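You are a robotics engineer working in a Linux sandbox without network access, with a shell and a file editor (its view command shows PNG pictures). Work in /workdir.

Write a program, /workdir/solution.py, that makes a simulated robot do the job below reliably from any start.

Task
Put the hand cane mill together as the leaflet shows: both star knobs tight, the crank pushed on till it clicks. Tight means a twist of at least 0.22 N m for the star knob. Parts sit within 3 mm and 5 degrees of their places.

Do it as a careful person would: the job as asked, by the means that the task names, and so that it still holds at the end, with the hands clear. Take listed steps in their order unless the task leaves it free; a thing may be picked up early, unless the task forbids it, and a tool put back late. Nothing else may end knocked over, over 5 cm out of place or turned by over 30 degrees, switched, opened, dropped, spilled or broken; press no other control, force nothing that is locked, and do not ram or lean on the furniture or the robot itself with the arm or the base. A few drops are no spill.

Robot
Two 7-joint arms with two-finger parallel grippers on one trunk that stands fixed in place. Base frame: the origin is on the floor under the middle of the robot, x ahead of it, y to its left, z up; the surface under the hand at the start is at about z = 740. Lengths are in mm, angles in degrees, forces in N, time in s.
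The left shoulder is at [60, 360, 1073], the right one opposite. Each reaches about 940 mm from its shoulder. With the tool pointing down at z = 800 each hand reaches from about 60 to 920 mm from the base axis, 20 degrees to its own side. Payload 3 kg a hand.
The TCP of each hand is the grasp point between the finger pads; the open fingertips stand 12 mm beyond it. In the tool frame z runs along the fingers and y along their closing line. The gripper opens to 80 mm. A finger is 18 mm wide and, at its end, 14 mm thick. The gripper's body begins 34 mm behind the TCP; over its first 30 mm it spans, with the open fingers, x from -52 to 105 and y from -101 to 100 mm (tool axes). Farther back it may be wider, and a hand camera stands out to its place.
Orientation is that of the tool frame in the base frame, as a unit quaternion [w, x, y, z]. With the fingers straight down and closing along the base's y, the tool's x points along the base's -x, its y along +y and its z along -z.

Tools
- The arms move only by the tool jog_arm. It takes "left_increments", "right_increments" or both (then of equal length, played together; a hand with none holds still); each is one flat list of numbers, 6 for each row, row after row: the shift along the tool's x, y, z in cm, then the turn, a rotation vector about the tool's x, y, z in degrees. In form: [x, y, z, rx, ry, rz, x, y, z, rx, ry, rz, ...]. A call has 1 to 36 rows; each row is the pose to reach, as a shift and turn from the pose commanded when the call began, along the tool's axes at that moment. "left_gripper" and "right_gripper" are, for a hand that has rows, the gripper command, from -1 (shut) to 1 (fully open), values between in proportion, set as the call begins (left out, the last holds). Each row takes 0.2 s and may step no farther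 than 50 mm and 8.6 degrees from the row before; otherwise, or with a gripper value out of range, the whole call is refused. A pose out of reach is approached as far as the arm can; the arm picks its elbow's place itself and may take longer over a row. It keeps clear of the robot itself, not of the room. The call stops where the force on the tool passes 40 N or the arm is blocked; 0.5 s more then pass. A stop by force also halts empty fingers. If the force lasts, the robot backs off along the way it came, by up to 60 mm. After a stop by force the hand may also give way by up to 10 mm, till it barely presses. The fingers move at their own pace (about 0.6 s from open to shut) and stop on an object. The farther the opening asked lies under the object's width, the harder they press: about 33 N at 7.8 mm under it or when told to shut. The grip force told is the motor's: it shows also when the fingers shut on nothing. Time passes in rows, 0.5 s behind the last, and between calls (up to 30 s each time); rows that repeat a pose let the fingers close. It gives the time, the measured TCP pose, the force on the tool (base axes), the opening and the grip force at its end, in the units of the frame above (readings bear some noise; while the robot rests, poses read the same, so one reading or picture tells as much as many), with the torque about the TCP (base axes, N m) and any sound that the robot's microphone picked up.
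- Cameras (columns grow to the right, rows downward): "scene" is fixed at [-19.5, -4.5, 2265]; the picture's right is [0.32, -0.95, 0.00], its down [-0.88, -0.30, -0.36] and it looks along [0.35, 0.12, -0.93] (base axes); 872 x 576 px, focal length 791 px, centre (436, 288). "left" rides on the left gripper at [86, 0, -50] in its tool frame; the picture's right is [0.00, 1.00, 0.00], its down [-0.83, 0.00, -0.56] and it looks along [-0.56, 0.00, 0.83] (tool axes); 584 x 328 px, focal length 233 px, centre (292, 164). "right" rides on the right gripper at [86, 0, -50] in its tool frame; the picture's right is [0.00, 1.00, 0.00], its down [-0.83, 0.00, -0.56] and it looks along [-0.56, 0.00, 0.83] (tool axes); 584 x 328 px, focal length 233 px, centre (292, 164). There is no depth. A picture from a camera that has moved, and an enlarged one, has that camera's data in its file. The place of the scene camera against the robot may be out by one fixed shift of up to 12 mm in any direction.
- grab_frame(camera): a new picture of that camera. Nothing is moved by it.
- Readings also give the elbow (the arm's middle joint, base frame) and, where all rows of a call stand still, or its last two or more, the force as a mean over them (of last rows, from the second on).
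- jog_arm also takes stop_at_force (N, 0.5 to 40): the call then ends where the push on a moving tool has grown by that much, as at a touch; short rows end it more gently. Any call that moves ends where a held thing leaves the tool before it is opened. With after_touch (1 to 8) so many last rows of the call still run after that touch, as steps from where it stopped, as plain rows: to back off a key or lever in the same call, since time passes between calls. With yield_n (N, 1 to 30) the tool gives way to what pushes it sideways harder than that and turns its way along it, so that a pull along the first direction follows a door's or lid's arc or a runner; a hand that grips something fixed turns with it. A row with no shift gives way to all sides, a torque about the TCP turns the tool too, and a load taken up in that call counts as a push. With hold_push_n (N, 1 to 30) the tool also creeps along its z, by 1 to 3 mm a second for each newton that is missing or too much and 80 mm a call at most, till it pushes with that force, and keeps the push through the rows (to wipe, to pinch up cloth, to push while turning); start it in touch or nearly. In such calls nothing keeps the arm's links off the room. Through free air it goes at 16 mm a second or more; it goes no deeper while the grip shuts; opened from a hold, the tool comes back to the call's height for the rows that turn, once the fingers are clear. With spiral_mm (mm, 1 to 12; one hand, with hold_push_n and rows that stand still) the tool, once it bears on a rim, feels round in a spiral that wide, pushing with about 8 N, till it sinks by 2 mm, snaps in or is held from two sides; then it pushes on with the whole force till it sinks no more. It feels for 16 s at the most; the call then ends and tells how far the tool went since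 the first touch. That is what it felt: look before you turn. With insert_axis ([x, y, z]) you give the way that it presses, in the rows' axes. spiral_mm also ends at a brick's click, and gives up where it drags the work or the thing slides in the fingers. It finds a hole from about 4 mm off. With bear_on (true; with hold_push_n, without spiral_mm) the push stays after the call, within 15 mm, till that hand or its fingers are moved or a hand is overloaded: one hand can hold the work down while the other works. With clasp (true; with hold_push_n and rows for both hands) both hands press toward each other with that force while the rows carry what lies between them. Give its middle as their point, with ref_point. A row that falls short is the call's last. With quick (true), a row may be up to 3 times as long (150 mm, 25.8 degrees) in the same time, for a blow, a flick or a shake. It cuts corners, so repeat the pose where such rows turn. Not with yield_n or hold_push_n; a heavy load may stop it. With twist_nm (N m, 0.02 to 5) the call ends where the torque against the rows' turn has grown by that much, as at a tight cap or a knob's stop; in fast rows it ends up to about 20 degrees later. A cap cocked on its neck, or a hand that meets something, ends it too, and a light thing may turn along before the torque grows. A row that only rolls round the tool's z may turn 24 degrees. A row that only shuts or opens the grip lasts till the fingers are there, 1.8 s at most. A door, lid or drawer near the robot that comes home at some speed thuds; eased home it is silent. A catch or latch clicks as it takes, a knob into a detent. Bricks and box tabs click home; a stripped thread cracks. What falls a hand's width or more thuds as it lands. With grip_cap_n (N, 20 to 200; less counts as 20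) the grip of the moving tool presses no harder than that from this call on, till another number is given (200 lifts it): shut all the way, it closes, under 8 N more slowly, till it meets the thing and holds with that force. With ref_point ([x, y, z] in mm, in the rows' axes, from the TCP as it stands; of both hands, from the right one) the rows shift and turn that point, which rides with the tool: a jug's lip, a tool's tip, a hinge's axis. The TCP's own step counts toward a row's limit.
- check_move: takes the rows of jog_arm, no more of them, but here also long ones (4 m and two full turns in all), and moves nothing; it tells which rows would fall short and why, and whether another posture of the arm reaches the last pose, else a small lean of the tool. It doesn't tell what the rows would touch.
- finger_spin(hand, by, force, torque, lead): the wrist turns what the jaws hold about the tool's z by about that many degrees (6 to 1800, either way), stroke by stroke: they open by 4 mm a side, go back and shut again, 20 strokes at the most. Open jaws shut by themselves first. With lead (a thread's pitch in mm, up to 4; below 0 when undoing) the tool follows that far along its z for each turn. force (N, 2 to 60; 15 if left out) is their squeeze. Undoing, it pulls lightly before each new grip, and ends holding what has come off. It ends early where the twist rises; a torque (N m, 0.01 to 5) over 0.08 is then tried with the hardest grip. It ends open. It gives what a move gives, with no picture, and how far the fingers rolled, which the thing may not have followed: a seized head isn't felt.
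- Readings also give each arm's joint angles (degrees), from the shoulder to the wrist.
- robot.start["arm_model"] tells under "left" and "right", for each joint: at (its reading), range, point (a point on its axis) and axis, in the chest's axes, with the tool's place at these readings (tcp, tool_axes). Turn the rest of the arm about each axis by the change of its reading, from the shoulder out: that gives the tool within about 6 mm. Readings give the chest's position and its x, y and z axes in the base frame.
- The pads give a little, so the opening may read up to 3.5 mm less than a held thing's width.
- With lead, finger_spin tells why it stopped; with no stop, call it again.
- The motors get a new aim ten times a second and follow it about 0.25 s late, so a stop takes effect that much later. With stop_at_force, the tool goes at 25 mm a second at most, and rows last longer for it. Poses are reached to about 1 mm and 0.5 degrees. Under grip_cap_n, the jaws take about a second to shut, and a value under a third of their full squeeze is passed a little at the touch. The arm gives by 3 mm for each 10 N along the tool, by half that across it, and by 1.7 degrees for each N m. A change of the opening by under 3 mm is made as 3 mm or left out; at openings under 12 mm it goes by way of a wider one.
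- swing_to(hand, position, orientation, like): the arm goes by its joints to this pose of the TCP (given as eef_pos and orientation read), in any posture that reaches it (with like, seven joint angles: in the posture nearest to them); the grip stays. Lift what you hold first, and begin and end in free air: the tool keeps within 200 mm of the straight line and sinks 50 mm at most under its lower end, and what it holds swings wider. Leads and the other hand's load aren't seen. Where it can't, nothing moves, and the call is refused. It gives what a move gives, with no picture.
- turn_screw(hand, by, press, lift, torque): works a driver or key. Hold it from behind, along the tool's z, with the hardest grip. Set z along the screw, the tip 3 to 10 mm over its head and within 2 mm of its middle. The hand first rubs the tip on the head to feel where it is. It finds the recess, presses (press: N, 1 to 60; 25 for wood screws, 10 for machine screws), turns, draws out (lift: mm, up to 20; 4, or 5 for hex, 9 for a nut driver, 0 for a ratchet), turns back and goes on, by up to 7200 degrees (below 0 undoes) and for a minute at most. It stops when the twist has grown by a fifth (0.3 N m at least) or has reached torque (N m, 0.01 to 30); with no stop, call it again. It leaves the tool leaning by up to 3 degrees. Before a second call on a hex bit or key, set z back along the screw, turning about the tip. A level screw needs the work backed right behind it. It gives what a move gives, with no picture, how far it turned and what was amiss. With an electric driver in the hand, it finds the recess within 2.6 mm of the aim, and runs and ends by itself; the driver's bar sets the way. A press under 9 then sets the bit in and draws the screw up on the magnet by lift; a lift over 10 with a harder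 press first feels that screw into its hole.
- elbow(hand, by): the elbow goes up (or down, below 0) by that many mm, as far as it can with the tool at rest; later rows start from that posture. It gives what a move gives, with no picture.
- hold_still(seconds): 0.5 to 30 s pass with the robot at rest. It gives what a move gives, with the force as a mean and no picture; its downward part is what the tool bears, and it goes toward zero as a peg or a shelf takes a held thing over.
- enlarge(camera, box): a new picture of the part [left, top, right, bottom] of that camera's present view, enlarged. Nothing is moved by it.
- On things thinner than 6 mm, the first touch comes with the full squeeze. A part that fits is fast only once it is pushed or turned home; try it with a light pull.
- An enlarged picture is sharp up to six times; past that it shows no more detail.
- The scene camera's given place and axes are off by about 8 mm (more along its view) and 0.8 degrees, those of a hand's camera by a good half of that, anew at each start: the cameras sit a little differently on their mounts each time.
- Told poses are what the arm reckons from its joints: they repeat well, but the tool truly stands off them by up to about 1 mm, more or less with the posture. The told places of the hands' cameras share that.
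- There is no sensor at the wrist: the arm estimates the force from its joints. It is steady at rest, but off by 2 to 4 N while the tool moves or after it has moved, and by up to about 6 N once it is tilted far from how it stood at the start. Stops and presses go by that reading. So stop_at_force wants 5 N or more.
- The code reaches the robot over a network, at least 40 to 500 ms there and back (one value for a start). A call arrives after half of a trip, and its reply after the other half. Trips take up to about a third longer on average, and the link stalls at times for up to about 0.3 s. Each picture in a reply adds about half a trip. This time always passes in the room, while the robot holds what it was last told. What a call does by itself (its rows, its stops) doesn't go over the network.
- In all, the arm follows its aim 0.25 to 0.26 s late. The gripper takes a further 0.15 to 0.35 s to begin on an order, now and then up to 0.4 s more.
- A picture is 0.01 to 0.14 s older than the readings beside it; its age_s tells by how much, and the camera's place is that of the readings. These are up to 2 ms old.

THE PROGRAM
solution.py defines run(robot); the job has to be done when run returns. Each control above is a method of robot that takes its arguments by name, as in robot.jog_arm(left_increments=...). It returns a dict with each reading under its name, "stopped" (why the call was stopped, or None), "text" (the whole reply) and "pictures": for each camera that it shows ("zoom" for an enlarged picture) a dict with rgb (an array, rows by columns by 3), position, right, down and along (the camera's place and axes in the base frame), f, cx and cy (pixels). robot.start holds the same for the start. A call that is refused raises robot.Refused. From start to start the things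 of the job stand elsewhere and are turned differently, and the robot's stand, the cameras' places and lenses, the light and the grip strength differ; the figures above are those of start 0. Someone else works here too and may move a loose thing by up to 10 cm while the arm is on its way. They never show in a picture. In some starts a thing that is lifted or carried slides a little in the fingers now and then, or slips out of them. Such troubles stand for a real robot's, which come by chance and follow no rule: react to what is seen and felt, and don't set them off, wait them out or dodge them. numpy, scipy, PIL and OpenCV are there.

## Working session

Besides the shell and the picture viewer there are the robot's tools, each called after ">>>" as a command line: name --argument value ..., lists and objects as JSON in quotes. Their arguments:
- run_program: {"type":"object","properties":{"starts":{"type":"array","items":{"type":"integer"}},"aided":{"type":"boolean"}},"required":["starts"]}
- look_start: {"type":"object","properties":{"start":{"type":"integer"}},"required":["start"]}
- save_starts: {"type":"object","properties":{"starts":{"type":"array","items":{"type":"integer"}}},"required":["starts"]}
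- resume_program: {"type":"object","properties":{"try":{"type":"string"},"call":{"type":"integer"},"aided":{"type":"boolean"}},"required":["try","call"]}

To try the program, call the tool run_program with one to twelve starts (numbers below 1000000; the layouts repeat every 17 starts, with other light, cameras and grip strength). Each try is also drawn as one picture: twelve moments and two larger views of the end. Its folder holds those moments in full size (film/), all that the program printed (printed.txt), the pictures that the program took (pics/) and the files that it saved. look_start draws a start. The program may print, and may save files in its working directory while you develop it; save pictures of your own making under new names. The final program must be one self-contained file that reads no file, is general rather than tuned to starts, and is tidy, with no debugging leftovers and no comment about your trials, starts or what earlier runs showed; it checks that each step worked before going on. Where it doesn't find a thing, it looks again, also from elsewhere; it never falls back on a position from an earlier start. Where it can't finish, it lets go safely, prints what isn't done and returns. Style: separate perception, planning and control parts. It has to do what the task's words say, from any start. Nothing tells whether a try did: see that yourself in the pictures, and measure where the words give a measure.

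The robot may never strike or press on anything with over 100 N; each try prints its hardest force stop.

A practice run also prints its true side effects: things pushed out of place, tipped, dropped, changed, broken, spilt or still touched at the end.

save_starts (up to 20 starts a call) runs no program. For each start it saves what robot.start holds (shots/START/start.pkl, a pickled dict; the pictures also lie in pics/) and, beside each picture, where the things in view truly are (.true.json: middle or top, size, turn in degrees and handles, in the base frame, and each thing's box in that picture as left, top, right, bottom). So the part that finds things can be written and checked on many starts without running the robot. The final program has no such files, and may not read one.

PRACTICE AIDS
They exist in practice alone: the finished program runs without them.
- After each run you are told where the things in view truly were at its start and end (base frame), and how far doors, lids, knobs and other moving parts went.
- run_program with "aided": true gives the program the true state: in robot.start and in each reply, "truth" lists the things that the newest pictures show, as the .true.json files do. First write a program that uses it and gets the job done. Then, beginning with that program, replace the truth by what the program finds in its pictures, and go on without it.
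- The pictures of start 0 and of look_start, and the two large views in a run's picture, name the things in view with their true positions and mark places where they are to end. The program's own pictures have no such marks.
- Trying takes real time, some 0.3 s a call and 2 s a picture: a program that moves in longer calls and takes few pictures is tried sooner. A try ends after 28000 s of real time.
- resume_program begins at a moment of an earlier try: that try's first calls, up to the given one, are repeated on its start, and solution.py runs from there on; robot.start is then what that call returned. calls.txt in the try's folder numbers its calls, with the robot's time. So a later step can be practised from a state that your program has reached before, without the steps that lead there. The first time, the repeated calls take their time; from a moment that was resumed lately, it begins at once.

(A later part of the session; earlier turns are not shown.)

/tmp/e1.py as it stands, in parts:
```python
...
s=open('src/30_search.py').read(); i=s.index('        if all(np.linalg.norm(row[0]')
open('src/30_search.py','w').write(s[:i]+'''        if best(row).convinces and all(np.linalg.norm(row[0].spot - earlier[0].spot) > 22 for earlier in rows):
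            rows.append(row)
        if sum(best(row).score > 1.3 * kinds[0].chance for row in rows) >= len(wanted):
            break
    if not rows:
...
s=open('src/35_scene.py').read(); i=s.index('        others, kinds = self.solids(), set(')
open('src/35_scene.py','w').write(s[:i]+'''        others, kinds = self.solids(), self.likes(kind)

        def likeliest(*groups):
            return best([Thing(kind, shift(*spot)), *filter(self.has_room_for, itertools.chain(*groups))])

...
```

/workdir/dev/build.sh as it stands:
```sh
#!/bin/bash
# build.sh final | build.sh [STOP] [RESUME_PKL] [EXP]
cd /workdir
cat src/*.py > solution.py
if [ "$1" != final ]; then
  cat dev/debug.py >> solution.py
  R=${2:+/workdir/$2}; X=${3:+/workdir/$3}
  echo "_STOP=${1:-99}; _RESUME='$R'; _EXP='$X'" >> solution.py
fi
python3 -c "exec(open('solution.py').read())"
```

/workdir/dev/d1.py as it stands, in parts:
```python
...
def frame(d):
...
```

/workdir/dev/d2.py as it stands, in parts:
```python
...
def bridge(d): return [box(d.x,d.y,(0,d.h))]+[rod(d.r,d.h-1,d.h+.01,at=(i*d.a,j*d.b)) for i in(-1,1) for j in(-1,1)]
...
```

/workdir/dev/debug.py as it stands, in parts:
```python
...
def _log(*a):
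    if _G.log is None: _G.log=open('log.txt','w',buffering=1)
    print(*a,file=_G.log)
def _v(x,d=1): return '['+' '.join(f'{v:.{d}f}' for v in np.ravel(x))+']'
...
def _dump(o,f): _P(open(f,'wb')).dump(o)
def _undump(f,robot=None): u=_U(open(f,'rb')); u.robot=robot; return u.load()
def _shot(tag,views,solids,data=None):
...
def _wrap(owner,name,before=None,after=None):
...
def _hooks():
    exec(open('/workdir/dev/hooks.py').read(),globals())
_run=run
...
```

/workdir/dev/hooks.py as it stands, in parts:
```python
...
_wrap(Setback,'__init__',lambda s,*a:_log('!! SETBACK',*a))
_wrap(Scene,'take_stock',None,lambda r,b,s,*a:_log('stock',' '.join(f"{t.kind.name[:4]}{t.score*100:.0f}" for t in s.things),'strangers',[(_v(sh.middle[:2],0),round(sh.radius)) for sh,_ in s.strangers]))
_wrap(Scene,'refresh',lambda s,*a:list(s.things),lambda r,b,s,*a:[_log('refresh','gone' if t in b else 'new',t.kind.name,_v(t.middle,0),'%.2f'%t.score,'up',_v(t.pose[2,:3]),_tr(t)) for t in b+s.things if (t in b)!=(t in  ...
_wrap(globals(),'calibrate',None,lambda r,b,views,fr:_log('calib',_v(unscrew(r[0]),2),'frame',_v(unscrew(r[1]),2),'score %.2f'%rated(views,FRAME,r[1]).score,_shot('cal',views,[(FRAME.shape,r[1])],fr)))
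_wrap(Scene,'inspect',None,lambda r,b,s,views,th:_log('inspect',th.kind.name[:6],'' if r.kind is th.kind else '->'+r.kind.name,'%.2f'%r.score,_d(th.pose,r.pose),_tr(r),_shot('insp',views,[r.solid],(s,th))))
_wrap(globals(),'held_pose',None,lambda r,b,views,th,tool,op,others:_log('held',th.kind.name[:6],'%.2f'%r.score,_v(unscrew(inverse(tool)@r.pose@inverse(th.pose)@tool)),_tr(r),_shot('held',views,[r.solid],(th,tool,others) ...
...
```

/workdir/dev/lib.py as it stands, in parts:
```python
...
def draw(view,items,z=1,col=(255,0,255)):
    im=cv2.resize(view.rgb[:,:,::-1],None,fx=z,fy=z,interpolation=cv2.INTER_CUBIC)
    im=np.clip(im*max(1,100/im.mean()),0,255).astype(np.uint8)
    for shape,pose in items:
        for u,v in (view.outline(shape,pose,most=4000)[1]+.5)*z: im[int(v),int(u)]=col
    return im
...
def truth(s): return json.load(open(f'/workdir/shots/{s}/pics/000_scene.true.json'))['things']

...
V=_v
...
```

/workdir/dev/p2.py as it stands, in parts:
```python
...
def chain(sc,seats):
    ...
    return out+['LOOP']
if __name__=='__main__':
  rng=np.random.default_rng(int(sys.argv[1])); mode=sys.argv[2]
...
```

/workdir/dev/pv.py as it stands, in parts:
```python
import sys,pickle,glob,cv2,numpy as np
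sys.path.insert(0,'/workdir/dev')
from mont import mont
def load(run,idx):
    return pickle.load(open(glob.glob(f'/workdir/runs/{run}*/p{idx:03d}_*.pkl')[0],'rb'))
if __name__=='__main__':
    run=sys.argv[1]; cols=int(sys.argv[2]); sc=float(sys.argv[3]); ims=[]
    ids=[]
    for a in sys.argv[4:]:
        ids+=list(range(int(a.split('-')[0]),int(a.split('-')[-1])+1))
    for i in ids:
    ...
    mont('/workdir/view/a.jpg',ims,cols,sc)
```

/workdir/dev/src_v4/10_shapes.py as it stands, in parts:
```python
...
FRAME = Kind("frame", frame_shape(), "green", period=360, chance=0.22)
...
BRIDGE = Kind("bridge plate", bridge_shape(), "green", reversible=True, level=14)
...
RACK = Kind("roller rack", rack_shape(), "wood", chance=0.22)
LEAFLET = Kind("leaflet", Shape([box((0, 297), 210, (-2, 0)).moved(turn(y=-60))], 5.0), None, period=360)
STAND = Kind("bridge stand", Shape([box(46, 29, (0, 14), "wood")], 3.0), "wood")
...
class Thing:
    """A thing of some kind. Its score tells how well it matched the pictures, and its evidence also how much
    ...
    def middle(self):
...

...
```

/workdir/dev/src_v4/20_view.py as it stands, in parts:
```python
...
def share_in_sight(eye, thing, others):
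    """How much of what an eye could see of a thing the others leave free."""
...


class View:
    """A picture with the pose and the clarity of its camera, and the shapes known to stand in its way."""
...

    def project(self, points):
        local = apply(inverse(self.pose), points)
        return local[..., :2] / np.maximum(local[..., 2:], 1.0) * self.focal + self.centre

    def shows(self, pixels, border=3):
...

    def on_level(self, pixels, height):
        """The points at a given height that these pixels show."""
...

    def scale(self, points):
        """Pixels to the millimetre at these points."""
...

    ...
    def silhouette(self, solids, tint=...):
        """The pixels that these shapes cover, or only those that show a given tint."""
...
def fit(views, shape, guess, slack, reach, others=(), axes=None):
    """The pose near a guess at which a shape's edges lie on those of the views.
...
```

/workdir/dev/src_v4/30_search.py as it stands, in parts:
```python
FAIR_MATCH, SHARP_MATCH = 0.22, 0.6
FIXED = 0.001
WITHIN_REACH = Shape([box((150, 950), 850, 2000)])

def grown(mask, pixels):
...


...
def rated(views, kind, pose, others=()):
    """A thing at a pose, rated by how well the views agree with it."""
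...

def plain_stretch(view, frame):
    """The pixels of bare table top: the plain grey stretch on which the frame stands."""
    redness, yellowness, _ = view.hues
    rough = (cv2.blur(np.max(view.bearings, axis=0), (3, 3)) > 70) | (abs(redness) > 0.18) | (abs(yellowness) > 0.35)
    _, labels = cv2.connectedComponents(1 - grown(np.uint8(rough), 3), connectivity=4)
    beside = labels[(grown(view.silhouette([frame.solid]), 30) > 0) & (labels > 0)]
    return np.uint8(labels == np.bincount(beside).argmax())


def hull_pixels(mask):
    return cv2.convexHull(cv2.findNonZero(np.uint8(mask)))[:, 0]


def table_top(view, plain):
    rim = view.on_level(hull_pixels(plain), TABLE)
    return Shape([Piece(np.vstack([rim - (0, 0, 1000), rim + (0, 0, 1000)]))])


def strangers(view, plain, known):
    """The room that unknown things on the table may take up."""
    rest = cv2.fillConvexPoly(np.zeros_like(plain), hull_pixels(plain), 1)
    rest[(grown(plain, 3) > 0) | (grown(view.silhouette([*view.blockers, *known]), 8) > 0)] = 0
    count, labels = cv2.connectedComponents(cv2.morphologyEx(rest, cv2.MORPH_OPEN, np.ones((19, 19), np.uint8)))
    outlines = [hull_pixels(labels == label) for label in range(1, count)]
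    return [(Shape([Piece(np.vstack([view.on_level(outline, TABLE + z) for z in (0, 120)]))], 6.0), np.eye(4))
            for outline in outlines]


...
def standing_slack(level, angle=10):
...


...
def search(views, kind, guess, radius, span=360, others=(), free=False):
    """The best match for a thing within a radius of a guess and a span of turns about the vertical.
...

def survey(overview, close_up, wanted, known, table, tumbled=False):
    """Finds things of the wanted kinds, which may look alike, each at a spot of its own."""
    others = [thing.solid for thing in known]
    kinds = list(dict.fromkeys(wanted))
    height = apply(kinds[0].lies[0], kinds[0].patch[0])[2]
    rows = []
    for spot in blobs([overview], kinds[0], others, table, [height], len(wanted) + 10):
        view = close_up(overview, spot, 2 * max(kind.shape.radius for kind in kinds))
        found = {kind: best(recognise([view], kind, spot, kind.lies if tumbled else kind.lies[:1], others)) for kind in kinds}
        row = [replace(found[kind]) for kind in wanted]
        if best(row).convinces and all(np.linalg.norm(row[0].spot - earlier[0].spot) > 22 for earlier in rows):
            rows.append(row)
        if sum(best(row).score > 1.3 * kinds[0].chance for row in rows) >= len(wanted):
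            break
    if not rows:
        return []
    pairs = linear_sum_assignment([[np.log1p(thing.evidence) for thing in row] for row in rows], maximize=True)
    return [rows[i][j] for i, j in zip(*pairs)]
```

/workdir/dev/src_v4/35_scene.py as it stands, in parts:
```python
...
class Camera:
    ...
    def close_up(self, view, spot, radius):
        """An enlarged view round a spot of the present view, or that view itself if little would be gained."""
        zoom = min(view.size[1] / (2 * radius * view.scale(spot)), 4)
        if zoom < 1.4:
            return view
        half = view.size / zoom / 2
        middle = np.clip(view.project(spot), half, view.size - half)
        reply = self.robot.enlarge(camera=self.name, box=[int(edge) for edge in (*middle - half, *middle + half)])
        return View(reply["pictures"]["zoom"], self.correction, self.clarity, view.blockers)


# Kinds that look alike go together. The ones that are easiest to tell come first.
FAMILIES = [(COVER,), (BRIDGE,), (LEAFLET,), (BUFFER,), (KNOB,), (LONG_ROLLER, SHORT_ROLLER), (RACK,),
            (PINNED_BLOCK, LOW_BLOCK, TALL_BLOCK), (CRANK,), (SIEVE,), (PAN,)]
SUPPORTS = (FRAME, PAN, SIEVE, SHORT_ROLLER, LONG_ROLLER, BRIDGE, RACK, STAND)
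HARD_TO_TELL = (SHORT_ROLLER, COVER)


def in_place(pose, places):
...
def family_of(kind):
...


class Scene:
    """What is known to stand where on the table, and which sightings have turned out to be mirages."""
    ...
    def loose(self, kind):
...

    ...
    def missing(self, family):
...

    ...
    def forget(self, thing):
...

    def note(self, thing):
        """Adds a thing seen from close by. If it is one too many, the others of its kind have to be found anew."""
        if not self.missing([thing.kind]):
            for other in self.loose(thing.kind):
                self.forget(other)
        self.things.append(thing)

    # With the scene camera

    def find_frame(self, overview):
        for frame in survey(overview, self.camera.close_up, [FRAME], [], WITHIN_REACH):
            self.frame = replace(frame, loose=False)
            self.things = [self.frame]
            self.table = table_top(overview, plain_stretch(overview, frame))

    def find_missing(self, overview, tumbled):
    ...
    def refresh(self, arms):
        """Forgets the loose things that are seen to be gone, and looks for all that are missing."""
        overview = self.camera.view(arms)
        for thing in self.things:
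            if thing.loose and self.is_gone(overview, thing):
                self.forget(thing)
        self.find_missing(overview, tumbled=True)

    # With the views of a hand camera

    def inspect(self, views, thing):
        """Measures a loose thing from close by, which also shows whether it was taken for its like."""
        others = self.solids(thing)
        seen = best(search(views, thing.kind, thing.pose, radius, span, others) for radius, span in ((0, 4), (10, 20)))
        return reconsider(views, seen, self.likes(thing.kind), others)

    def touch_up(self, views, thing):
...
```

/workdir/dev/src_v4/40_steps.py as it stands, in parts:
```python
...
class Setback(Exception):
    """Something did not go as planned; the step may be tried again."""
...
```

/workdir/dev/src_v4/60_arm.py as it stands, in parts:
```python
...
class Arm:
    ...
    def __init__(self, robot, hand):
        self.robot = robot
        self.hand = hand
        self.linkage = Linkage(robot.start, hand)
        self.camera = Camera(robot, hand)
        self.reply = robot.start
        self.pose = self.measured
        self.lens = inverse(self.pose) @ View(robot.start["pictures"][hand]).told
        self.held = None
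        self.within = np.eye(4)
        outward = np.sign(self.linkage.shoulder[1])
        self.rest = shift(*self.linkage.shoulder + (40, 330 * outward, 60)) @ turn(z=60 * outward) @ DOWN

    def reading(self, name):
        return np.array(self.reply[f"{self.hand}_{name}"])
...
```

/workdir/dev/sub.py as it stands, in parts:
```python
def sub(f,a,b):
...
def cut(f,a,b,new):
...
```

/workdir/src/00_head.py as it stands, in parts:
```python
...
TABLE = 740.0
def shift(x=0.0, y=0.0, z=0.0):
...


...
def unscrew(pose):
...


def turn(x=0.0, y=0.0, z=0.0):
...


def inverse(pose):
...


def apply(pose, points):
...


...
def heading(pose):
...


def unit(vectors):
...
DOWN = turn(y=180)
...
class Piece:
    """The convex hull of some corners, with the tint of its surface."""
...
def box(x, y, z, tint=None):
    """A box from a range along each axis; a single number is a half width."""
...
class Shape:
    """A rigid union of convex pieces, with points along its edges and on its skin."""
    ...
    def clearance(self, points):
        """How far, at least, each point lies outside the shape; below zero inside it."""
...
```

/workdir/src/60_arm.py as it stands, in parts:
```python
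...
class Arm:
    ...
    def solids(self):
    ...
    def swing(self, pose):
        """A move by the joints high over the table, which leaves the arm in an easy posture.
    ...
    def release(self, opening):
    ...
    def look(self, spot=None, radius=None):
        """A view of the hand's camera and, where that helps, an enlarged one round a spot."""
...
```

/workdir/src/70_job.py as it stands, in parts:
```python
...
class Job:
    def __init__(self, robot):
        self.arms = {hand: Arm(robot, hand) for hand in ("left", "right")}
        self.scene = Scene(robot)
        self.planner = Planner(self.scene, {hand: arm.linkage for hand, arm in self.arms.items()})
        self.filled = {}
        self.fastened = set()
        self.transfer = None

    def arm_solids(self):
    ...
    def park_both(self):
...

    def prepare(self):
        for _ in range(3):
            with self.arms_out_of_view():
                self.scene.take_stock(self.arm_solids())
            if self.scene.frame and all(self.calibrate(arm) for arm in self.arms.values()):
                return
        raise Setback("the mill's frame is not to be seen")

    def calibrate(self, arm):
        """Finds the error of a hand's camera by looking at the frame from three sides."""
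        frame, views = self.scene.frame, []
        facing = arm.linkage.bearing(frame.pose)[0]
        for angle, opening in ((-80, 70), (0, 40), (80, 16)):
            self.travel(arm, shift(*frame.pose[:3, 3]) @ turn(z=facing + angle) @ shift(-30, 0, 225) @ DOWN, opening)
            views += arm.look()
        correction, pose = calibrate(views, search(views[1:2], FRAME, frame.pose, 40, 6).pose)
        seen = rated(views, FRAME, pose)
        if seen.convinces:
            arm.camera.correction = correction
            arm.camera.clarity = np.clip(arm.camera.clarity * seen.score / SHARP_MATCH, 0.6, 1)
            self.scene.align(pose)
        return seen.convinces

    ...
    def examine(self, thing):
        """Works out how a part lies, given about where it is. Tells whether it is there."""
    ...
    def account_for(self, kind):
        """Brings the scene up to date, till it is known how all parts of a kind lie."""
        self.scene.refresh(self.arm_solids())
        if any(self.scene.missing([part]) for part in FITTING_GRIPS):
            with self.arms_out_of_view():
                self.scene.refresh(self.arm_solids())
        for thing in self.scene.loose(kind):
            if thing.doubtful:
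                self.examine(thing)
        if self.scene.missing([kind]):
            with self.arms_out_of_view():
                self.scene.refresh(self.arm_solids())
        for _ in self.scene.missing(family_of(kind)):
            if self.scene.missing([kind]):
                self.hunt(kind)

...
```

```bash
cd /workdir && cp dev/src_v4/* src/ && cat > dev/t.py <<'E'
from lib import *
A=[]
for f in glob.glob('shots/*/pics/000_scene.json'):
    j=json.load(open(f)); e=np.array(j['position']); d=e-(560,130,740); A.append((round(np.degrees(np.arccos(unit(d)[2]))),int(f.split('/')[1]),int(e[2]),round(j['f']/np.linalg.norm(d),2)))
print(' '.join(f'{a}:{s}/{z}/{k}' for a,s,z,k in sorted(A)))
E
dev/py dev/t.py
```

```text
8:9/1918/0.52 9:15/1925/0.64 9:49/1927/0.55 9:56/1968/0.57 10:37/1937/0.6 10:39/1964/0.5 11:8/1966/0.48 11:33/1947/0.64 11:50/1950/0.6 12:31/1953/0.59 12:43/1901/0.62 12:51/2007/0.5 13:2/1916/0.65 13:27/1939/0.54 13:38/1933/0.49 13:123456/1917/0.65 13:211011/1911/0.56 13:514014/1917/0.56 14:3/1925/0.56 14:5/2289/0.5 14:40/1912/0.6 14:41/2272/0.5 14:45/2000/0.53 14:80008/1923/0.52 15:4/2264/0.5 15:10/1926/0.61 15:42/2284/0.49 15:53/1910/0.5 15:54/2263/0.5 15:55/1923/0.56 15:413013/1894/0.6 15:615015/1915/0.52 16:12/1993/0.55 16:20/1938/0.61 16:46/1998/0.61 16:48/1926/0.57 16:100010/2260/0.5 17:7/2236/0.51 17:14/1899/0.51 17:26/1896/0.46 17:32/1879/0.52 17:1001/1884/0.62 17:4004/2185/0.49 17:60006/1953/0.56 17:70007/2213/0.51 17:716016/2246/0.5 18:17/1964/0.51 18:29/2314/0.48 18:34/2311/0.48 19:16/2219/0.5 19:21/2234/0.5 19:22/2244/0.5 19:3003/2287/0.48 19:90009/2284/0.48 20:6/2224/0.5 20:11/1952/0.53 20:25/2221/0.49 20:28/2295/0.48 20:52/1868/0.6 20:817017/2211/0.5 21:0/2265/0.48 21:918018/1861/0.65 21:999019/2209/0.5 23:1/1849/0.66 23:13/1907/0.62 36:47/1713/0.54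 42:2002/1626/0.53 43:23/1566/0.63 44:19/1567/0.52 45:18/1512/0.62 46:24/1482/0.56 46:35/1502/0.55 47:312012/1612/0.62 48:36/1507/0.57 49:44/1507/0.53 51:5005/1505/0.62 55:30/1641/0.51
```

```bash
cd /workdir && cat > dev/t.py <<'E'
from sub import *
sub('30','def survey(overview, close_up, wanted,','def survey(camera, overview, wanted,')
sub('30','view = close_up(overview, spot,','view = camera.close_up(overview, spot,')
sub('35','''        return View(reply["pictures"]["zoom"], self.correction, self.clarity, view.blockers)
''','''        return View(reply["pictures"]["zoom"], self.correction, self.clarity, view.blockers)

    def align(self, view, frame):
        """Takes out the camera's error, given where the frame truly stands. Tells whether that worked."""
        views = [self.close_up(view, frame.middle, 190)]
        level = search(views, FRAME, frame.pose, 60, 6).pose
        pose = fit(views, FRAME.shape, level, [10, 10, 10, 1, 1, 1], 4, axes=shift(*frame.middle))
        self.correction = inverse(view.told) @ frame.pose @ inverse(pose) @ view.pose
        return rated(views, FRAME, pose).convinces
''')
sub('35','''    def __init__(self, robot):
        self.camera = Camera(robot, "scene")
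        self.frame = None
''','''    def __init__(self):
        self.frame = None
''')
cut('35','    # With the scene camera','    # With the views of a hand camera','''    # With a camera that overlooks the table

    def find_frame(self, camera, overview):
        self.things = [replace(frame, loose=False) for frame in survey(camera, overview, [FRAME], [], WITHIN_REACH)]
        self.frame = next(iter(self.things), None)
        return self.frame

    def find_missing(self, camera, overview, tumbled):
        for family in FAMILIES:
            if self.missing(family):
                known = self.things + [mirage for mirage in self.mirages if mirage.kind in family]
                found = survey(camera, overview, self.missing(family), known, self.table, tumbled)
                self.things += [replace(thing, doubtful=tumbled or thing.kind in HARD_TO_TELL) for thing in found]
        if self.missing([STAND]):
            self.things += [Thing(STAND, bridge.pose @ shift(z=-BRIDGE.level)) for bridge in self.loose(BRIDGE)]
        for thing in self.things:
            thing.loose &= thing.kind not in (LEAFLET, RACK, STAND)

    def take_stock(self, camera, overview):
        """Finds the table and the things laid out on it. Tells whether all of them are known now."""
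        plain = plain_stretch(overview, self.frame)
        self.table = table_top(overview, plain)
        self.find_missing(camera, overview, tumbled=False)
        self.strangers = strangers(overview, plain, self.solids())
        return not any(map(self.missing, FAMILIES))

    def is_gone(self, camera, overview, thing):
        shape, others = thing.kind.shape, self.solids(thing)
        if (not overview.shows(overview.project(apply(thing.pose, shape.corners))).all()
                or share_in_sight(overview.eye, thing, overview.blockers + others) < 0.8):
            return False
        pose = fit([overview], shape, thing.pose, standing_slack(3), 3, others, shift(*thing.middle))
        if rated([overview], thing.kind, pose, others).score > FAIR_MATCH:
            return False
        view = camera.close_up(overview, thing.middle, 2 * shape.radius)
        return search([view], thing.kind, thing.pose, 10, 20, others).score < FAIR_MATCH

    def refresh(self, camera, overview):
        """Forgets the loose things that are seen to be gone, and looks for all that are missing."""
        for thing in self.things:
            if thing.loose and self.is_gone(camera, overview, thing):
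                self.forget(thing)
        self.find_missing(camera, overview, tumbled=True)

''')
sub('35','    # With the views of a hand camera','    # With the near views of a hand camera')
sub('35','zoom = min(view.size[1] / (2 * radius * view.scale(spot)), 4)','zoom = min(view.size[1] / (2 * radius * view.scale(spot)), 4 if view.scale(spot) > 0.4 else 6)')
sub('60','''@ turn(z=60 * outward) @ DOWN
''','''@ turn(z=60 * outward) @ DOWN
        self.lookout = shift(500, 120 + 180 * outward, TABLE + 700) @ turn(y=-15) @ turn(z=90) @ DOWN @ inverse(self.lens)
''')
sub('70','''        self.scene = Scene(robot)
''','''        self.overhead = Camera(robot, "scene") if View(robot.start["pictures"]["scene"]).is_overhead() else None
        self.scene = Scene()
''')
sub('20','''    def project(self, points):''','''    def is_overhead(self):
        """Whether the camera looks down on the table steeply enough to see between things and past the arms."""
        return unit(self.eye - (560, 130, TABLE))[2] > 0.87

    def project(self, points):''')
cut('70','    def prepare(self):','    def calibrate(self, arm):','''    def overviews(self):
        """Cameras with their views of the whole table: the one overhead, if there is one, then the hands' from high up."""
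        if self.overhead:
            self.park_both()
            yield self.overhead, self.overhead.view(self.arm_solids())
        for arm in sorted(self.arms.values(), key=lambda arm: -arm.camera.clarity):
            self.park_both()
            arm.swing(arm.lookout)
            yield arm.camera, arm.look()[0]

    def prepare(self):
        """Finds the frame, gauges the cameras on it and takes stock of the table."""
        if not any(self.scene.find_frame(camera, overview) and all(map(self.calibrate, self.arms.values()))
                   for camera, overview in self.overviews()):
            raise Setback("the mill's frame is not to be seen")
        self.park_both()
        if self.overhead and not self.overhead.align(self.overhead.view(self.arm_solids()), self.scene.frame):
            self.overhead = None
        for camera, overview in self.overviews():
            if self.scene.take_stock(camera, overview):
                break

''')
sub('70','            self.scene.align(pose)\n','            frame.pose = pose\n')
cut('70','        self.scene.refresh(self.arm_solids())\n        if any','        for _ in self.scene.missing(family_of(kind)):','''        glance = [(self.overhead, self.overhead.view(self.arm_solids()))] if self.overhead else []
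''')
E
cat dev/sub.py; dev/py dev/t.py; grep -n "def account_for" -A12 src/70_job.py
```

```text
def sub(f,a,b):
    import glob
    f=glob.glob(f'/workdir/src/{f}*')[0] if f[0].isdigit() else f
    s=open(f).read(); assert s.count(a)==1,(f,s.count(a),a); open(f,'w').write(s.replace(a,b,1))
def cut(f,a,b,new):
    "replace from the start of a up to (not including) b"
    import glob
    f=glob.glob(f'/workdir/src/{f}*')[0] if f[0].isdigit() else f
    s=open(f).read(); assert s.count(a)==1,(f,s.count(a),a); i=s.index(a); j=s.index(b,i+len(a)) if b else len(s); open(f,'w').write(s[:i]+new+s[j:])
122:    def account_for(self, kind):
123-        """Brings the scene up to date, till it is known how all parts of a kind lie."""
124-        glance = [(self.overhead, self.overhead.view(self.arm_solids()))] if self.overhead else []
125-        for _ in self.scene.missing(family_of(kind)):
126-            if self.scene.missing([kind]):
127-                self.hunt(kind)
128-
129-    # Handling parts
130-
131-    def take(self, arm, transfer):
132-        """Takes hold of a part; tells whether it lay as the plan took it to."""
133-        thing, grip, hold = transfer.thing, transfer.grip, transfer.take
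134-        thing.pose = hold.pose
```

```bash
cd /workdir && cat > dev/t.py <<'E'
from sub import *
cut('70','    def account_for(self, kind):','        for _ in self.scene.missing(family_of(kind)):','''    def verify(self, kind):
        """Examines the doubtful parts of a kind. Tells whether none of that kind is missing then."""
        for thing in self.scene.loose(kind):
            if thing.doubtful and thing in self.scene.things:
                self.examine(thing)
        return not self.scene.missing([kind])

    def account_for(self, kind):
        """Brings the scene up to date, till it is known how all parts of a kind lie."""
        glance = [(self.overhead, self.overhead.view(self.arm_solids()))] if self.overhead else []
        for camera, overview in itertools.chain(glance, self.overviews()):
            self.scene.refresh(camera, overview)
            if self.verify(kind):
                return
''')
sub('dev/hooks.py',"lambda r,b,s,*a:_log('stock',","lambda r,b,s,c,v:_log('stock',c.name,_shot('stock',[v],s.solids()+s.strangers),")
sub('dev/hooks.py',"lambda r,b,s,*a:[_log('refresh',","lambda r,b,s,c,v:[_log('refresh',c.name,")
sub('dev/hooks.py',"_wrap(Scene,'inspect'","_wrap(Camera,'align',None,lambda r,b,c,*a:_log('align',r,_v(unscrew(c.correction),2)))\n_wrap(Scene,'inspect'")
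E
dev/py dev/t.py
cat > dev/x3.py <<'E'
# survey only: after prepare, saves each overview with its tiles
def _tiles(camera,view,n):
    W,H=view.size; big=np.zeros((H*n+40,W*n+40,3),np.uint8); w,h=W//n,H//n; assert W%n==0 and H%n==0
    for i,j in itertools.product(range(n),range(n)):
        p=camera.robot.enlarge(camera=camera.name,box=[int(w*i),int(h*j),int(w*i+w),int(h*j+h)])['pictures']['zoom']
        big[H*j:H*j+H,W*i:W*i+W]=p['rgb']
    return cv2.imencode('.png',big[:H*n,:W*n])[1]
_oldprep=Job.prepare
def _prep(job):
    _oldprep(job)
    for camera,view in job.overviews():
        _dump((view,_tiles(camera,view,4),job.scene.frame),f'tiles_{camera.name}.pkl')
    raise SystemExit('stop')
Job.prepare=_prep
E
bash dev/build.sh 99 "" dev/x3.py
```

```text
(no output)
```

>>> run_program --starts '[18]'

```text
start 18: the program ran to its end; ended at 117 s after 101 calls; force stops 0; side effects: none; picture: runs/035_start18/film.png
truly, at the start (base frame, mm): juice pan middle [342.0, 282.0, 752.0], turned 118.0 degrees; pulp sieve middle [375.0, 444.0, 750.0], turned 60.0 degrees; low bearing block middle [634.0, -34.0, 749.0], turned -81.0 degrees; tall bearing block middle [492.0, -130.0, 764.0], turned 108.0 degrees; pinned bearing block middle [411.0, 114.0, 755.0], turned -169.0 degrees; rubber buffer middle [546.0, -139.0, 748.0], turned 92.0 degrees; low bearing block middle [507.0, -20.0, 749.0], turned -120.0 degrees; tall bearing block middle [608.0, -118.0, 764.0], turned -156.0 degrees; pinned bearing block middle [506.0, -353.0, 755.0], turned 80.0 degrees; rubber buffer middle [821.0, -197.0, 748.0], turned -139.0 degrees; short roller middle [532.0, 328.0, 776.0], turned -4.0 degrees; long roller middle [615.0, 309.0, 776.0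], turned -4.0 degrees; bridge plate middle [688.0, 80.0, 759.0], turned -88.0 degrees; gear cover middle [722.0, 432.0, 811.0], turned -164.0 degrees; star knob middle [427.0, -407.0, 754.0], turned -103.0 degrees; star knob middle [701.0, -171.0, 754.0], turned -49.0 degrees
truly, at the end (base frame, mm): juice pan middle [342.0, 282.0, 752.0], turned 118.0 degrees; pulp sieve middle [375.0, 444.0, 750.0], turned 60.0 degrees; low bearing block middle [634.0, -34.0, 749.0], turned -81.0 degrees; tall bearing block middle [492.0, -130.0, 764.0], turned 108.0 degrees; pinned bearing block middle [411.0, 114.0, 755.0], turned -169.0 degrees; rubber buffer middle [546.0, -139.0, 748.0], turned 92.0 degrees; low bearing block middle [507.0, -20.0, 749.0], turned -120.0 degrees; tall bearing block middle [608.0, -118.0, 764.0], turned -156.0 degrees; pinned bearing block middle [506.0, -353.0, 755.0], turned 80.0 degrees; rubber buffer middle [821.0, -197.0, 748.0], turned -139.0 degrees; short roller middle [532.0, 328.0, 776.0], turned -4.0 degrees; long roller middle [615.0, 309.0, 776.0], turned -4.0 degrees; bridge plate middle [688.0, 80.0, 759.0], turned -88.0 degrees; gear cover middle [722.0, 432.0, 811.0], turned -164.0 degrees; star knob middle [427.0, -407.0, 754.0], turned -103.0 degrees; star knob middle [701.0, -171.0, 754.0], turned -49.0 degrees
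Not fitted: juice pan, pulp sieve, low bearing block, low bearing block, short roller, tall bearing block, tall bearing block, long roller, pinned bearing block, pinned bearing block, rubber buffer, rubber buffer, bridge plate, star knob, star knob, gear cover, crank.
EXC SystemExit('stop')
filled 0 cpu 9 wall 99 rss 157
```

```bash
cd /workdir && grep -v "^  [0-9]* .*jog_a\|^  File\|^    " runs/035_start18/log.txt | cut -c1-260 | head -30; ls runs/035_start18/dbg; cat > dev/t.py <<'E'
from lib import *; from lib import _undump
ims=[cv2.resize(cv2.imdecode(_undump(f'runs/035_start18/tiles_{h}.pkl')[1],1)[:,:,::-1],None,fx=.4,fy=.4,interpolation=cv2.INTER_AREA) for h in('left','right')]
b=cv2.resize(cv2.imread('runs/035_start18/dbg/003.jpg'),ims[0].shape[1::-1])
cv2.imwrite('view/a.jpg',np.vstack([np.hstack(ims),np.hstack([b,b*0])]))
E
dev/py dev/t.py
```

```text
  2 5s l swing n0  [99.8 689.7 1133.0] F [4 3 -1] M [-0.29 0.41 0.02] w 80.0 q [-81 -42 -2 147 -1 74 -22] 
  4 10s r swing n0  [100.1 -689.8 1132.8] F [2 1 -2] M [0.31 0.08 -0.04] w 80.0 q [-81 -42 -2 147 -1 74 -22] 
  5 14s l swing n0  [482.8 299.7 1340.7] F [3 3 0] M [-0.15 0.17 -0.31] w 80.0 q [12 -47 -1 140 -14 39 -163] 
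  9 20s l elbow n0 {'by': 300} [541.3 103.2 966.3] F [1 -0 -1] M [-0.11 0.17 -0.11] w 69.9 q [-1 8 29 126 -5 47 -79] 
  12 25s l elbow n0 {'by': 300} [503.7 91.6 964.5] F [2 2 -2] M [-0.29 0.36 0.09] w 40.0 q [6 4 26 132 -2 45 2] 
calib [-0.66 1.01 1.01 -0.06 -0.22 -0.35] frame [527.78 81.59 739.75 0.00 0.00 1.13] score 0.54 <1>
  17 35s l swing n0  [99.6 689.9 1132.9] F [2 2 -1] M [-0.18 0.39 -0.07] w 16.1 q [-80 -41 -2 147 -2 74 -22] 
  18 40s r swing n0  [448.3 43.4 1079.5] F [1 -1 -1] M [0.26 0.09 0.16] w 80.0 q [38 2 8 115 -0 63 83] 
  24 52s r elbow n0 {'by': 300} [544.7 56.1 964.5] F [1 0 -1] M [0.20 0.02 0.09] w 16.1 q [41 22 0 105 0 53 -83] 
calib [-3.24 0.08 5.30 0.41 -0.52 0.07] frame [527.38 81.41 739.63 -0.00 0.01 0.77] score 0.58 <2>
  27 59s r swing n0  [100.1 -689.9 1132.6] F [1 -1 -1] M [0.12 0.04 0.13] w 16.1 q [-81 -42 -2 147 -1 74 -22] 
  28 63s r swing n0  [480.8 -60.5 1340.6] F [1 2 -2] M [-0.11 -0.20 -0.03] w 16.1 q [43 -26 1 121 -40 53 -121] 
stock right <3> fram45 strangers []
  32 71s r swing n0  [100.3 -689.7 1132.7] F [1 -0 0] M [0.18 -0.03 0.08] w 16.1 q [-81 -42 -2 147 -1 74 -22] 
  33 75s l swing n0  [482.1 299.3 1341.0] F [4 1 -2] M [-0.24 0.01 -0.01] w 16.1 q [11 -47 -1 140 -13 39 -163] 
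stock left <4> fram45 rubb76 star81 star63 tall66 pinn67 tall73 cran58 strangers []
  61 91s l swing n0  [99.7 689.6 1133.0] F [2 1 -2] M [-0.11 0.17 -0.02] w 16.1 q [-80 -42 -2 147 -1 74 -22] 
  62 95s r swing n0  [480.2 -60.7 1341.3] F [-0 2 -2] M [-0.12 -0.32 -0.06] w 16.1 q [43 -26 1 121 -40 53 -121] 
  81 104s r swing n0  [100.2 -689.8 1133.1] F [0 1 -0] M [0.19 -0.04 0.14] w 16.1 q [-81 -42 -2 147 -1 74 -22] 
  82 108s l swing n0  [482.3 300.0 1341.0] F [3 3 -2] M [-0.28 0.02 -0.20] w 16.1 q [11 -47 -1 140 -14 39 -163] 
  101 117s l swing n0  [99.8 689.7 1133.1] F [3 -1 0] M [0.10 0.43 0.03] w 16.1 q [-80 -42 -2 147 -1 74 -22] 
Traceback (most recent call last):
SystemExit: stop

001.jpg
001.pkl
002.jpg
002.pkl
003.jpg
004.jpg
```

View /workdir/view/a.jpg

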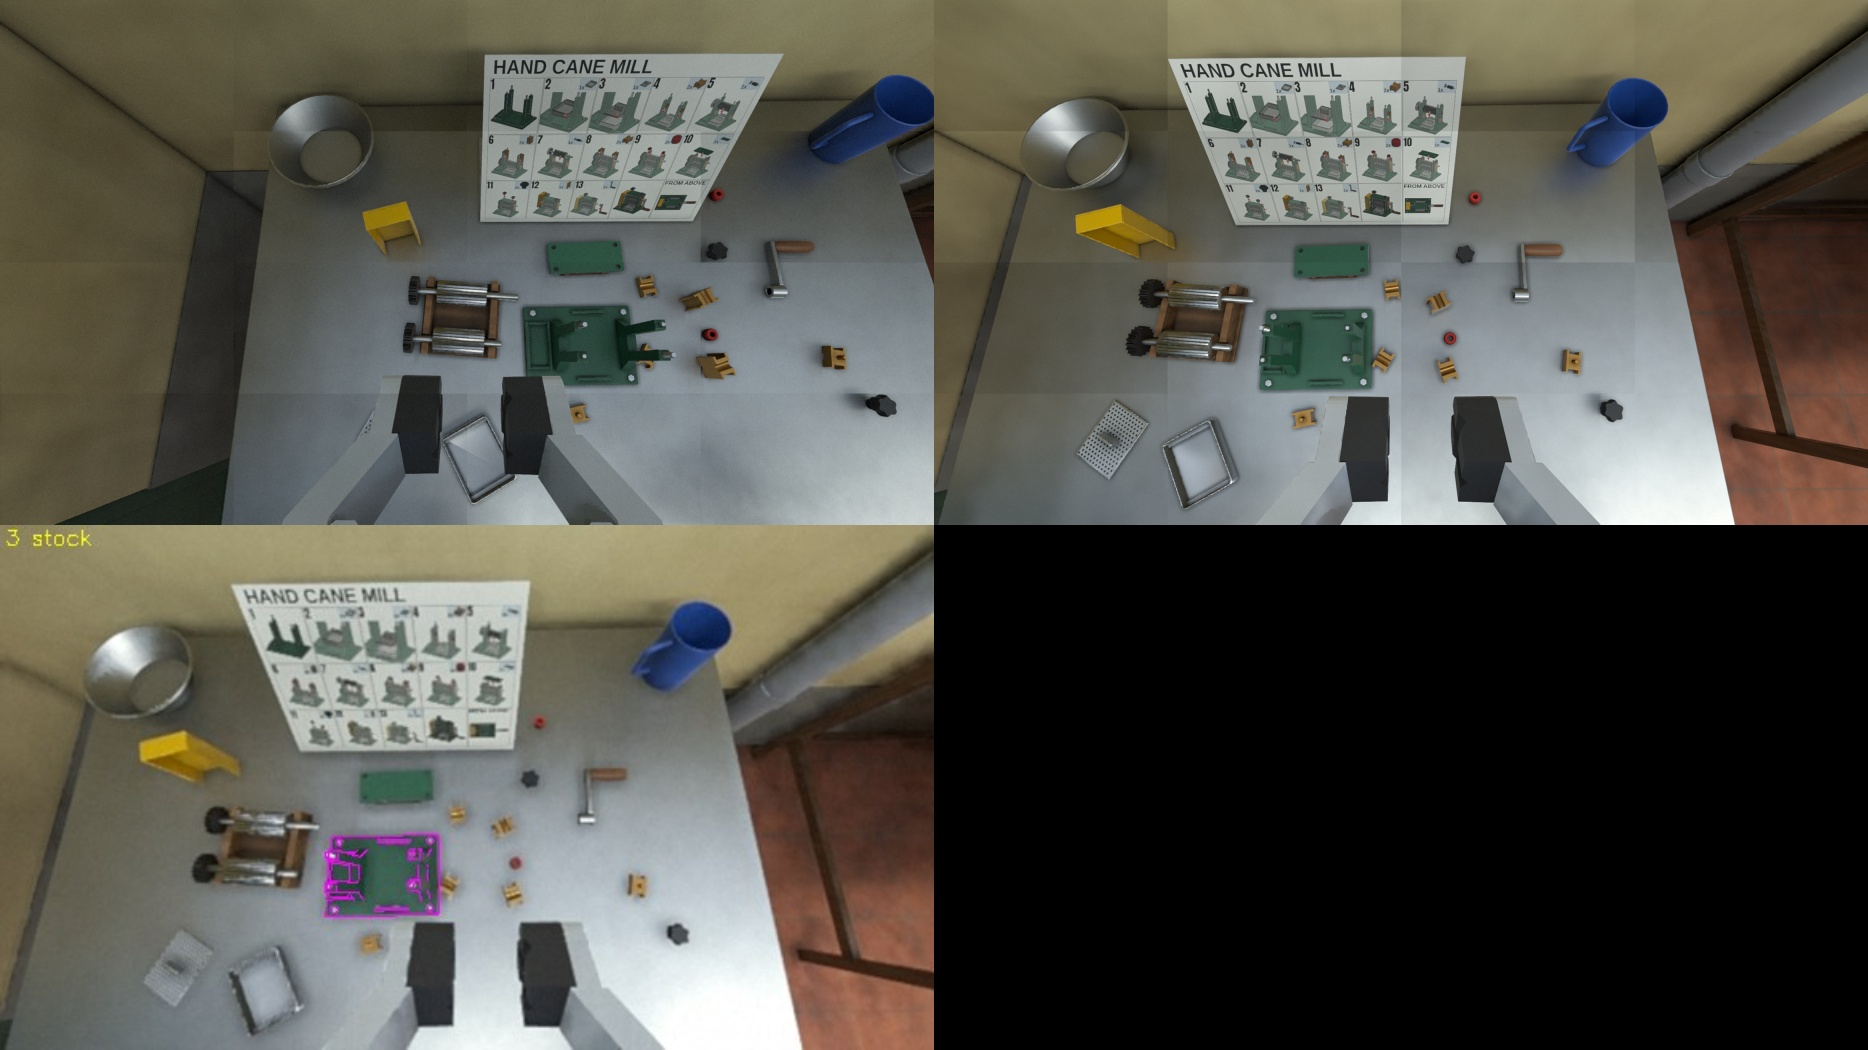

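```bash
cd /workdir && cat > dev/t.py <<'E'
from lib import *; from lib import _undump
ims=[]
for h in('left','right'):
    view,_,frame=_undump(f'runs/035_start18/tiles_{h}.pkl')
    redness, yellowness, _ = view.hues
    im=np.dstack([cv2.blur(np.max(view.bearings, axis=0), (3, 3)) > 70,(abs(redness) > 0.18) | (abs(yellowness) > 0.35),plain_stretch(view,frame)]).astype(np.uint8)*200
    ims.append(im)
cv2.imwrite('view/a.jpg',np.hstack(ims))
E
dev/py dev/t.py
```

```text
(no output)
```

View /workdir/view/a.jpg

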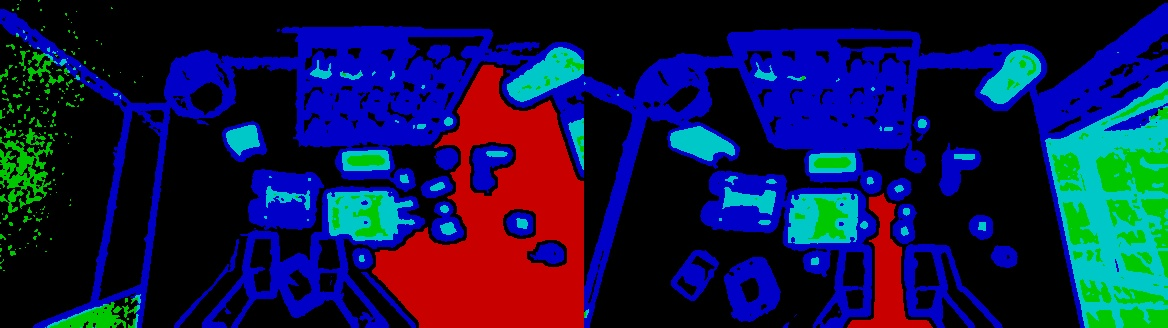

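```bash
cd /workdir && cat > dev/t.py <<'E'
from sub import *
cut('30','def plain_stretch(view, frame):','def hull_pixels','''def bare_table(view, frame):
    """The pixels of bare table top within reach: the plain grey stretches that come near the frame."""
    redness, yellowness, _ = view.hues
    rough = (cv2.blur(np.max(view.bearings, axis=0), (3, 3)) > 70) | (abs(redness) > 0.18) | (abs(yellowness) > 0.35)
    reach, near = (view.silhouette([solid]) for solid in ((WITHIN_REACH, shift(z=TABLE)), (NEAR_FRAME, frame.pose)))
    _, labels = cv2.connectedComponents(reach & ~grown(np.uint8(rough) | view.hidden, 3), connectivity=4)
    return np.uint8(np.isin(labels, labels[near > 0]) & (labels > 0))


''')
sub('20','WITHIN_REACH = Shape([box((150, 950), 850, 2000)])','') if False else None
sub('30','WITHIN_REACH = Shape([box((150, 950), 850, 2000)])','''WITHIN_REACH = Shape([box((150, 980), 850, 1)])
NEAR_FRAME = Shape([box(240, 480, 1)])''')
cut('30','def table_top(view, plain):','def strangers','''def table_top(view, bare):
    """The outline of the table, as a thin shape at height zero."""
    rim = view.on_level(hull_pixels(bare), TABLE)
    return Shape([Piece([(x, y, z) for x, y, _ in rim for z in (-1, 1)])])


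''')
E
sed -n '/^def table_top/,/^def blobs/p' src/30_search.py >/dev/null; grep -n "table\.\|WITHIN_REACH\|plain" src/*.py
```

```text
src/10_shapes.py:158:    of them it explained. A doubtful thing has to be looked at from several sides before it is taken."""
src/30_search.py:5:WITHIN_REACH = Shape([box((150, 950), 850, 2000)])
src/30_search.py:33:def plain_stretch(view, frame):
src/30_search.py:34:    """The pixels of bare table top: the plain grey stretch on which the frame stands."""
src/30_search.py:46:def table_top(view, plain):
src/30_search.py:47:    rim = view.on_level(hull_pixels(plain), TABLE)
src/30_search.py:51:def strangers(view, plain, known):
src/30_search.py:53:    rest = cv2.fillConvexPoly(np.zeros_like(plain), hull_pixels(plain), 1)
src/30_search.py:54:    rest[(grown(plain, 3) > 0) | (grown(view.silhouette([*view.blockers, *known]), 8) > 0)] = 0
src/30_search.py:62:    """Points where the views have a patch of a kind's size and tint, or of edges, that the others don't explain."""
src/30_search.py:79:    return spots[(table.clearance(spots) < -12) & (WITHIN_REACH.clearance(spots) < 0)][:most]
src/35_scene.py:91:        self.table = WITHIN_REACH
src/35_scene.py:128:        self.things = [replace(frame, loose=False) for frame in survey(camera, overview, [FRAME], [], WITHIN_REACH)]
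src/35_scene.py:145:        plain = plain_stretch(overview, self.frame)
src/35_scene.py:146:        self.table = table_top(overview, plain)
src/35_scene.py:148:        self.strangers = strangers(overview, plain, self.solids())
src/40_steps.py:147:# Further grips, with which a part can be moved to a better place on the table.
src/45_plan.py:216:    """Which hand takes a thing how, and where it lets go: in a seat, or else on the table."""
src/45_plan.py:317:        usable = self.scene.table.clearance(spots) < -max(110, 40 + thing.kind.shape.radius)
src/70_job.py:64:        """Finds the frame, gauges the cameras on it and takes stock of the table."""
src/70_job.py:110:        """Looks for a missing part with the hand cameras, first where it was last and then all over the table."""
```

```bash
cd /workdir && cat > dev/t.py <<'E'
from sub import *
cut('30','def plain_stretch(view, frame):','def hull_pixels','''def plain_stretch(view, frame):
    """The pixels of bare table top round the frame: the plain grey stretches that come near it."""
    redness, yellowness, _ = view.hues
    rough = (cv2.blur(np.max(view.bearings, axis=0), (3, 3)) > 70) | (abs(redness) > 0.18) | (abs(yellowness) > 0.35)
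    pixels = np.stack(np.meshgrid(*map(np.arange, view.size)), -1)
    offsets = abs(apply(inverse(frame.pose), view.on_level(pixels, TABLE)))[..., :2]
    around, near = ((offsets < limits).all(-1) for limits in ((470, 800), (240, 480)))
    _, labels = cv2.connectedComponents(np.uint8(around > grown(rough | view.hidden, 3)), connectivity=4)
    return np.uint8(np.isin(labels, np.unique(labels[near])) & (labels > 0))


''')
sub('30','WITHIN_REACH = Shape([box((150, 950), 850, 2000)])\n','')
sub('30','spots[(table.clearance(spots) < -12) & (WITHIN_REACH.clearance(spots) < 0)]','spots[table.clearance(spots) < -12]')
sub('35','self.table = WITHIN_REACH','self.table = Shape([box((150, 950), 850, 2000)])')
sub('35','[FRAME], [], WITHIN_REACH)','[FRAME], [], self.table)')
sub('70','            arm.swing(arm.lookout)\n','            arm.release(80)\n            arm.swing(arm.lookout)\n')
E
dev/py dev/t.py; cat > dev/s2.py <<'E'
# offline stock-taking on saved tiles: s2.py RUN_START ...
from lib import *; from lib import _undump
class FakeCam(Camera):
    def __init__(c,run,name):
        c.name=name; c.ov,big,c.frame=_undump(f"runs/{run.replace('_','_start')}/tiles_{name}.pkl"); c.big=cv2.imdecode(big,1); c.n=0
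    def close_up(c,ov,spot,radius):
        zoom=min(ov.size[1]/(2*radius*ov.scale(spot)),4)
        if zoom<1.4: return ov
        c.n+=1; half=ov.size/zoom/2; m=np.clip(ov.project(spot),half,ov.size-half); x0,y0,x1,y1=[int(4*e) for e in (*m-half,*m+half)]
        v=View.__new__(View); k=zoom/4; v.rgb=cv2.resize(c.big[y0:y1,x0:x1],None,fx=k,fy=k,interpolation=cv2.INTER_LINEAR)
        v.told,v.pose,v.clarity,v.blockers=ov.told,ov.pose,ov.clarity,ov.blockers; v.focal=ov.focal*zoom; v.centre=((ov.centre+.5)*4-(x0,y0))*k-.5; v.size=np.array(v.rgb.shape[1::-1]); return v
if __name__=='__main__':
  ims=[]
  for run in sys.argv[1:]:
    for name in('scene','left','right'):
      if not os.path.exists(f"runs/{run.replace('_','_start')}/tiles_{name}.pkl"): continue
      c=FakeCam(run,name); sc=Scene(); sc.frame=c.frame; sc.things=[c.frame]; T=truth(int(run.split('_')[1])); t=time.time(); sc.take_stock(c,c.ov); out=[]; worst=0
      for th in sc.things:
        m=[x for x in T if x['name']==th.kind.name]
        if m:
            x=min(m,key=lambda x:np.linalg.norm(x['centre']-th.middle)); p=th.kind.period; a=(heading(th.pose)-x['yaw']+p/2)%p-p/2; d=np.linalg.norm(th.middle-x['centre'])
            if abs(a)>4 or d>7 or th.score<1.2*th.kind.chance: out.append(f"{th.kind.name[:6]} {th.score:.2f} {V(th.middle-x['centre'],0)} {a:.0f}")
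            else: worst=max(worst,d)
      print(run,name,'missing',[k.name[:6] for f in FAMILIES for k in sc.missing(f)],out,'err %.1f'%worst,'zooms',c.n,'%.0fs'%(time.time()-t),'table',V(sc.table.corners.min(0)[:2],0),V(sc.table.corners.max(0)[:2],0),[(V(sh.middle[:2],0),round(sh.radius)) for sh,_ in sc.strangers],flush=True)
      ims.append(cv2.resize(draw(c.ov,sc.solids()+sc.strangers,2),(584,328),interpolation=cv2.INTER_AREA))
  while len(ims)%3: ims.append(ims[0]*0)
  cv2.imwrite('view/a.jpg',np.vstack([np.hstack(ims[i:i+3]) for i in range(0,len(ims),3)]))
E
dev/py dev/s2.py 035_18
```

```text
035_18 left missing ['low be', 'juice '] ['pulp s 0.38 [-15 -153 0] 59'] err 4.8 zooms 38 9s table [241 -585] [1003 693] []
035_18 right missing [] [] err 2.0 zooms 22 7s table [244 -569] [1003 695] [('[884 -429]', 112), ('[848 513]', 123)]
```

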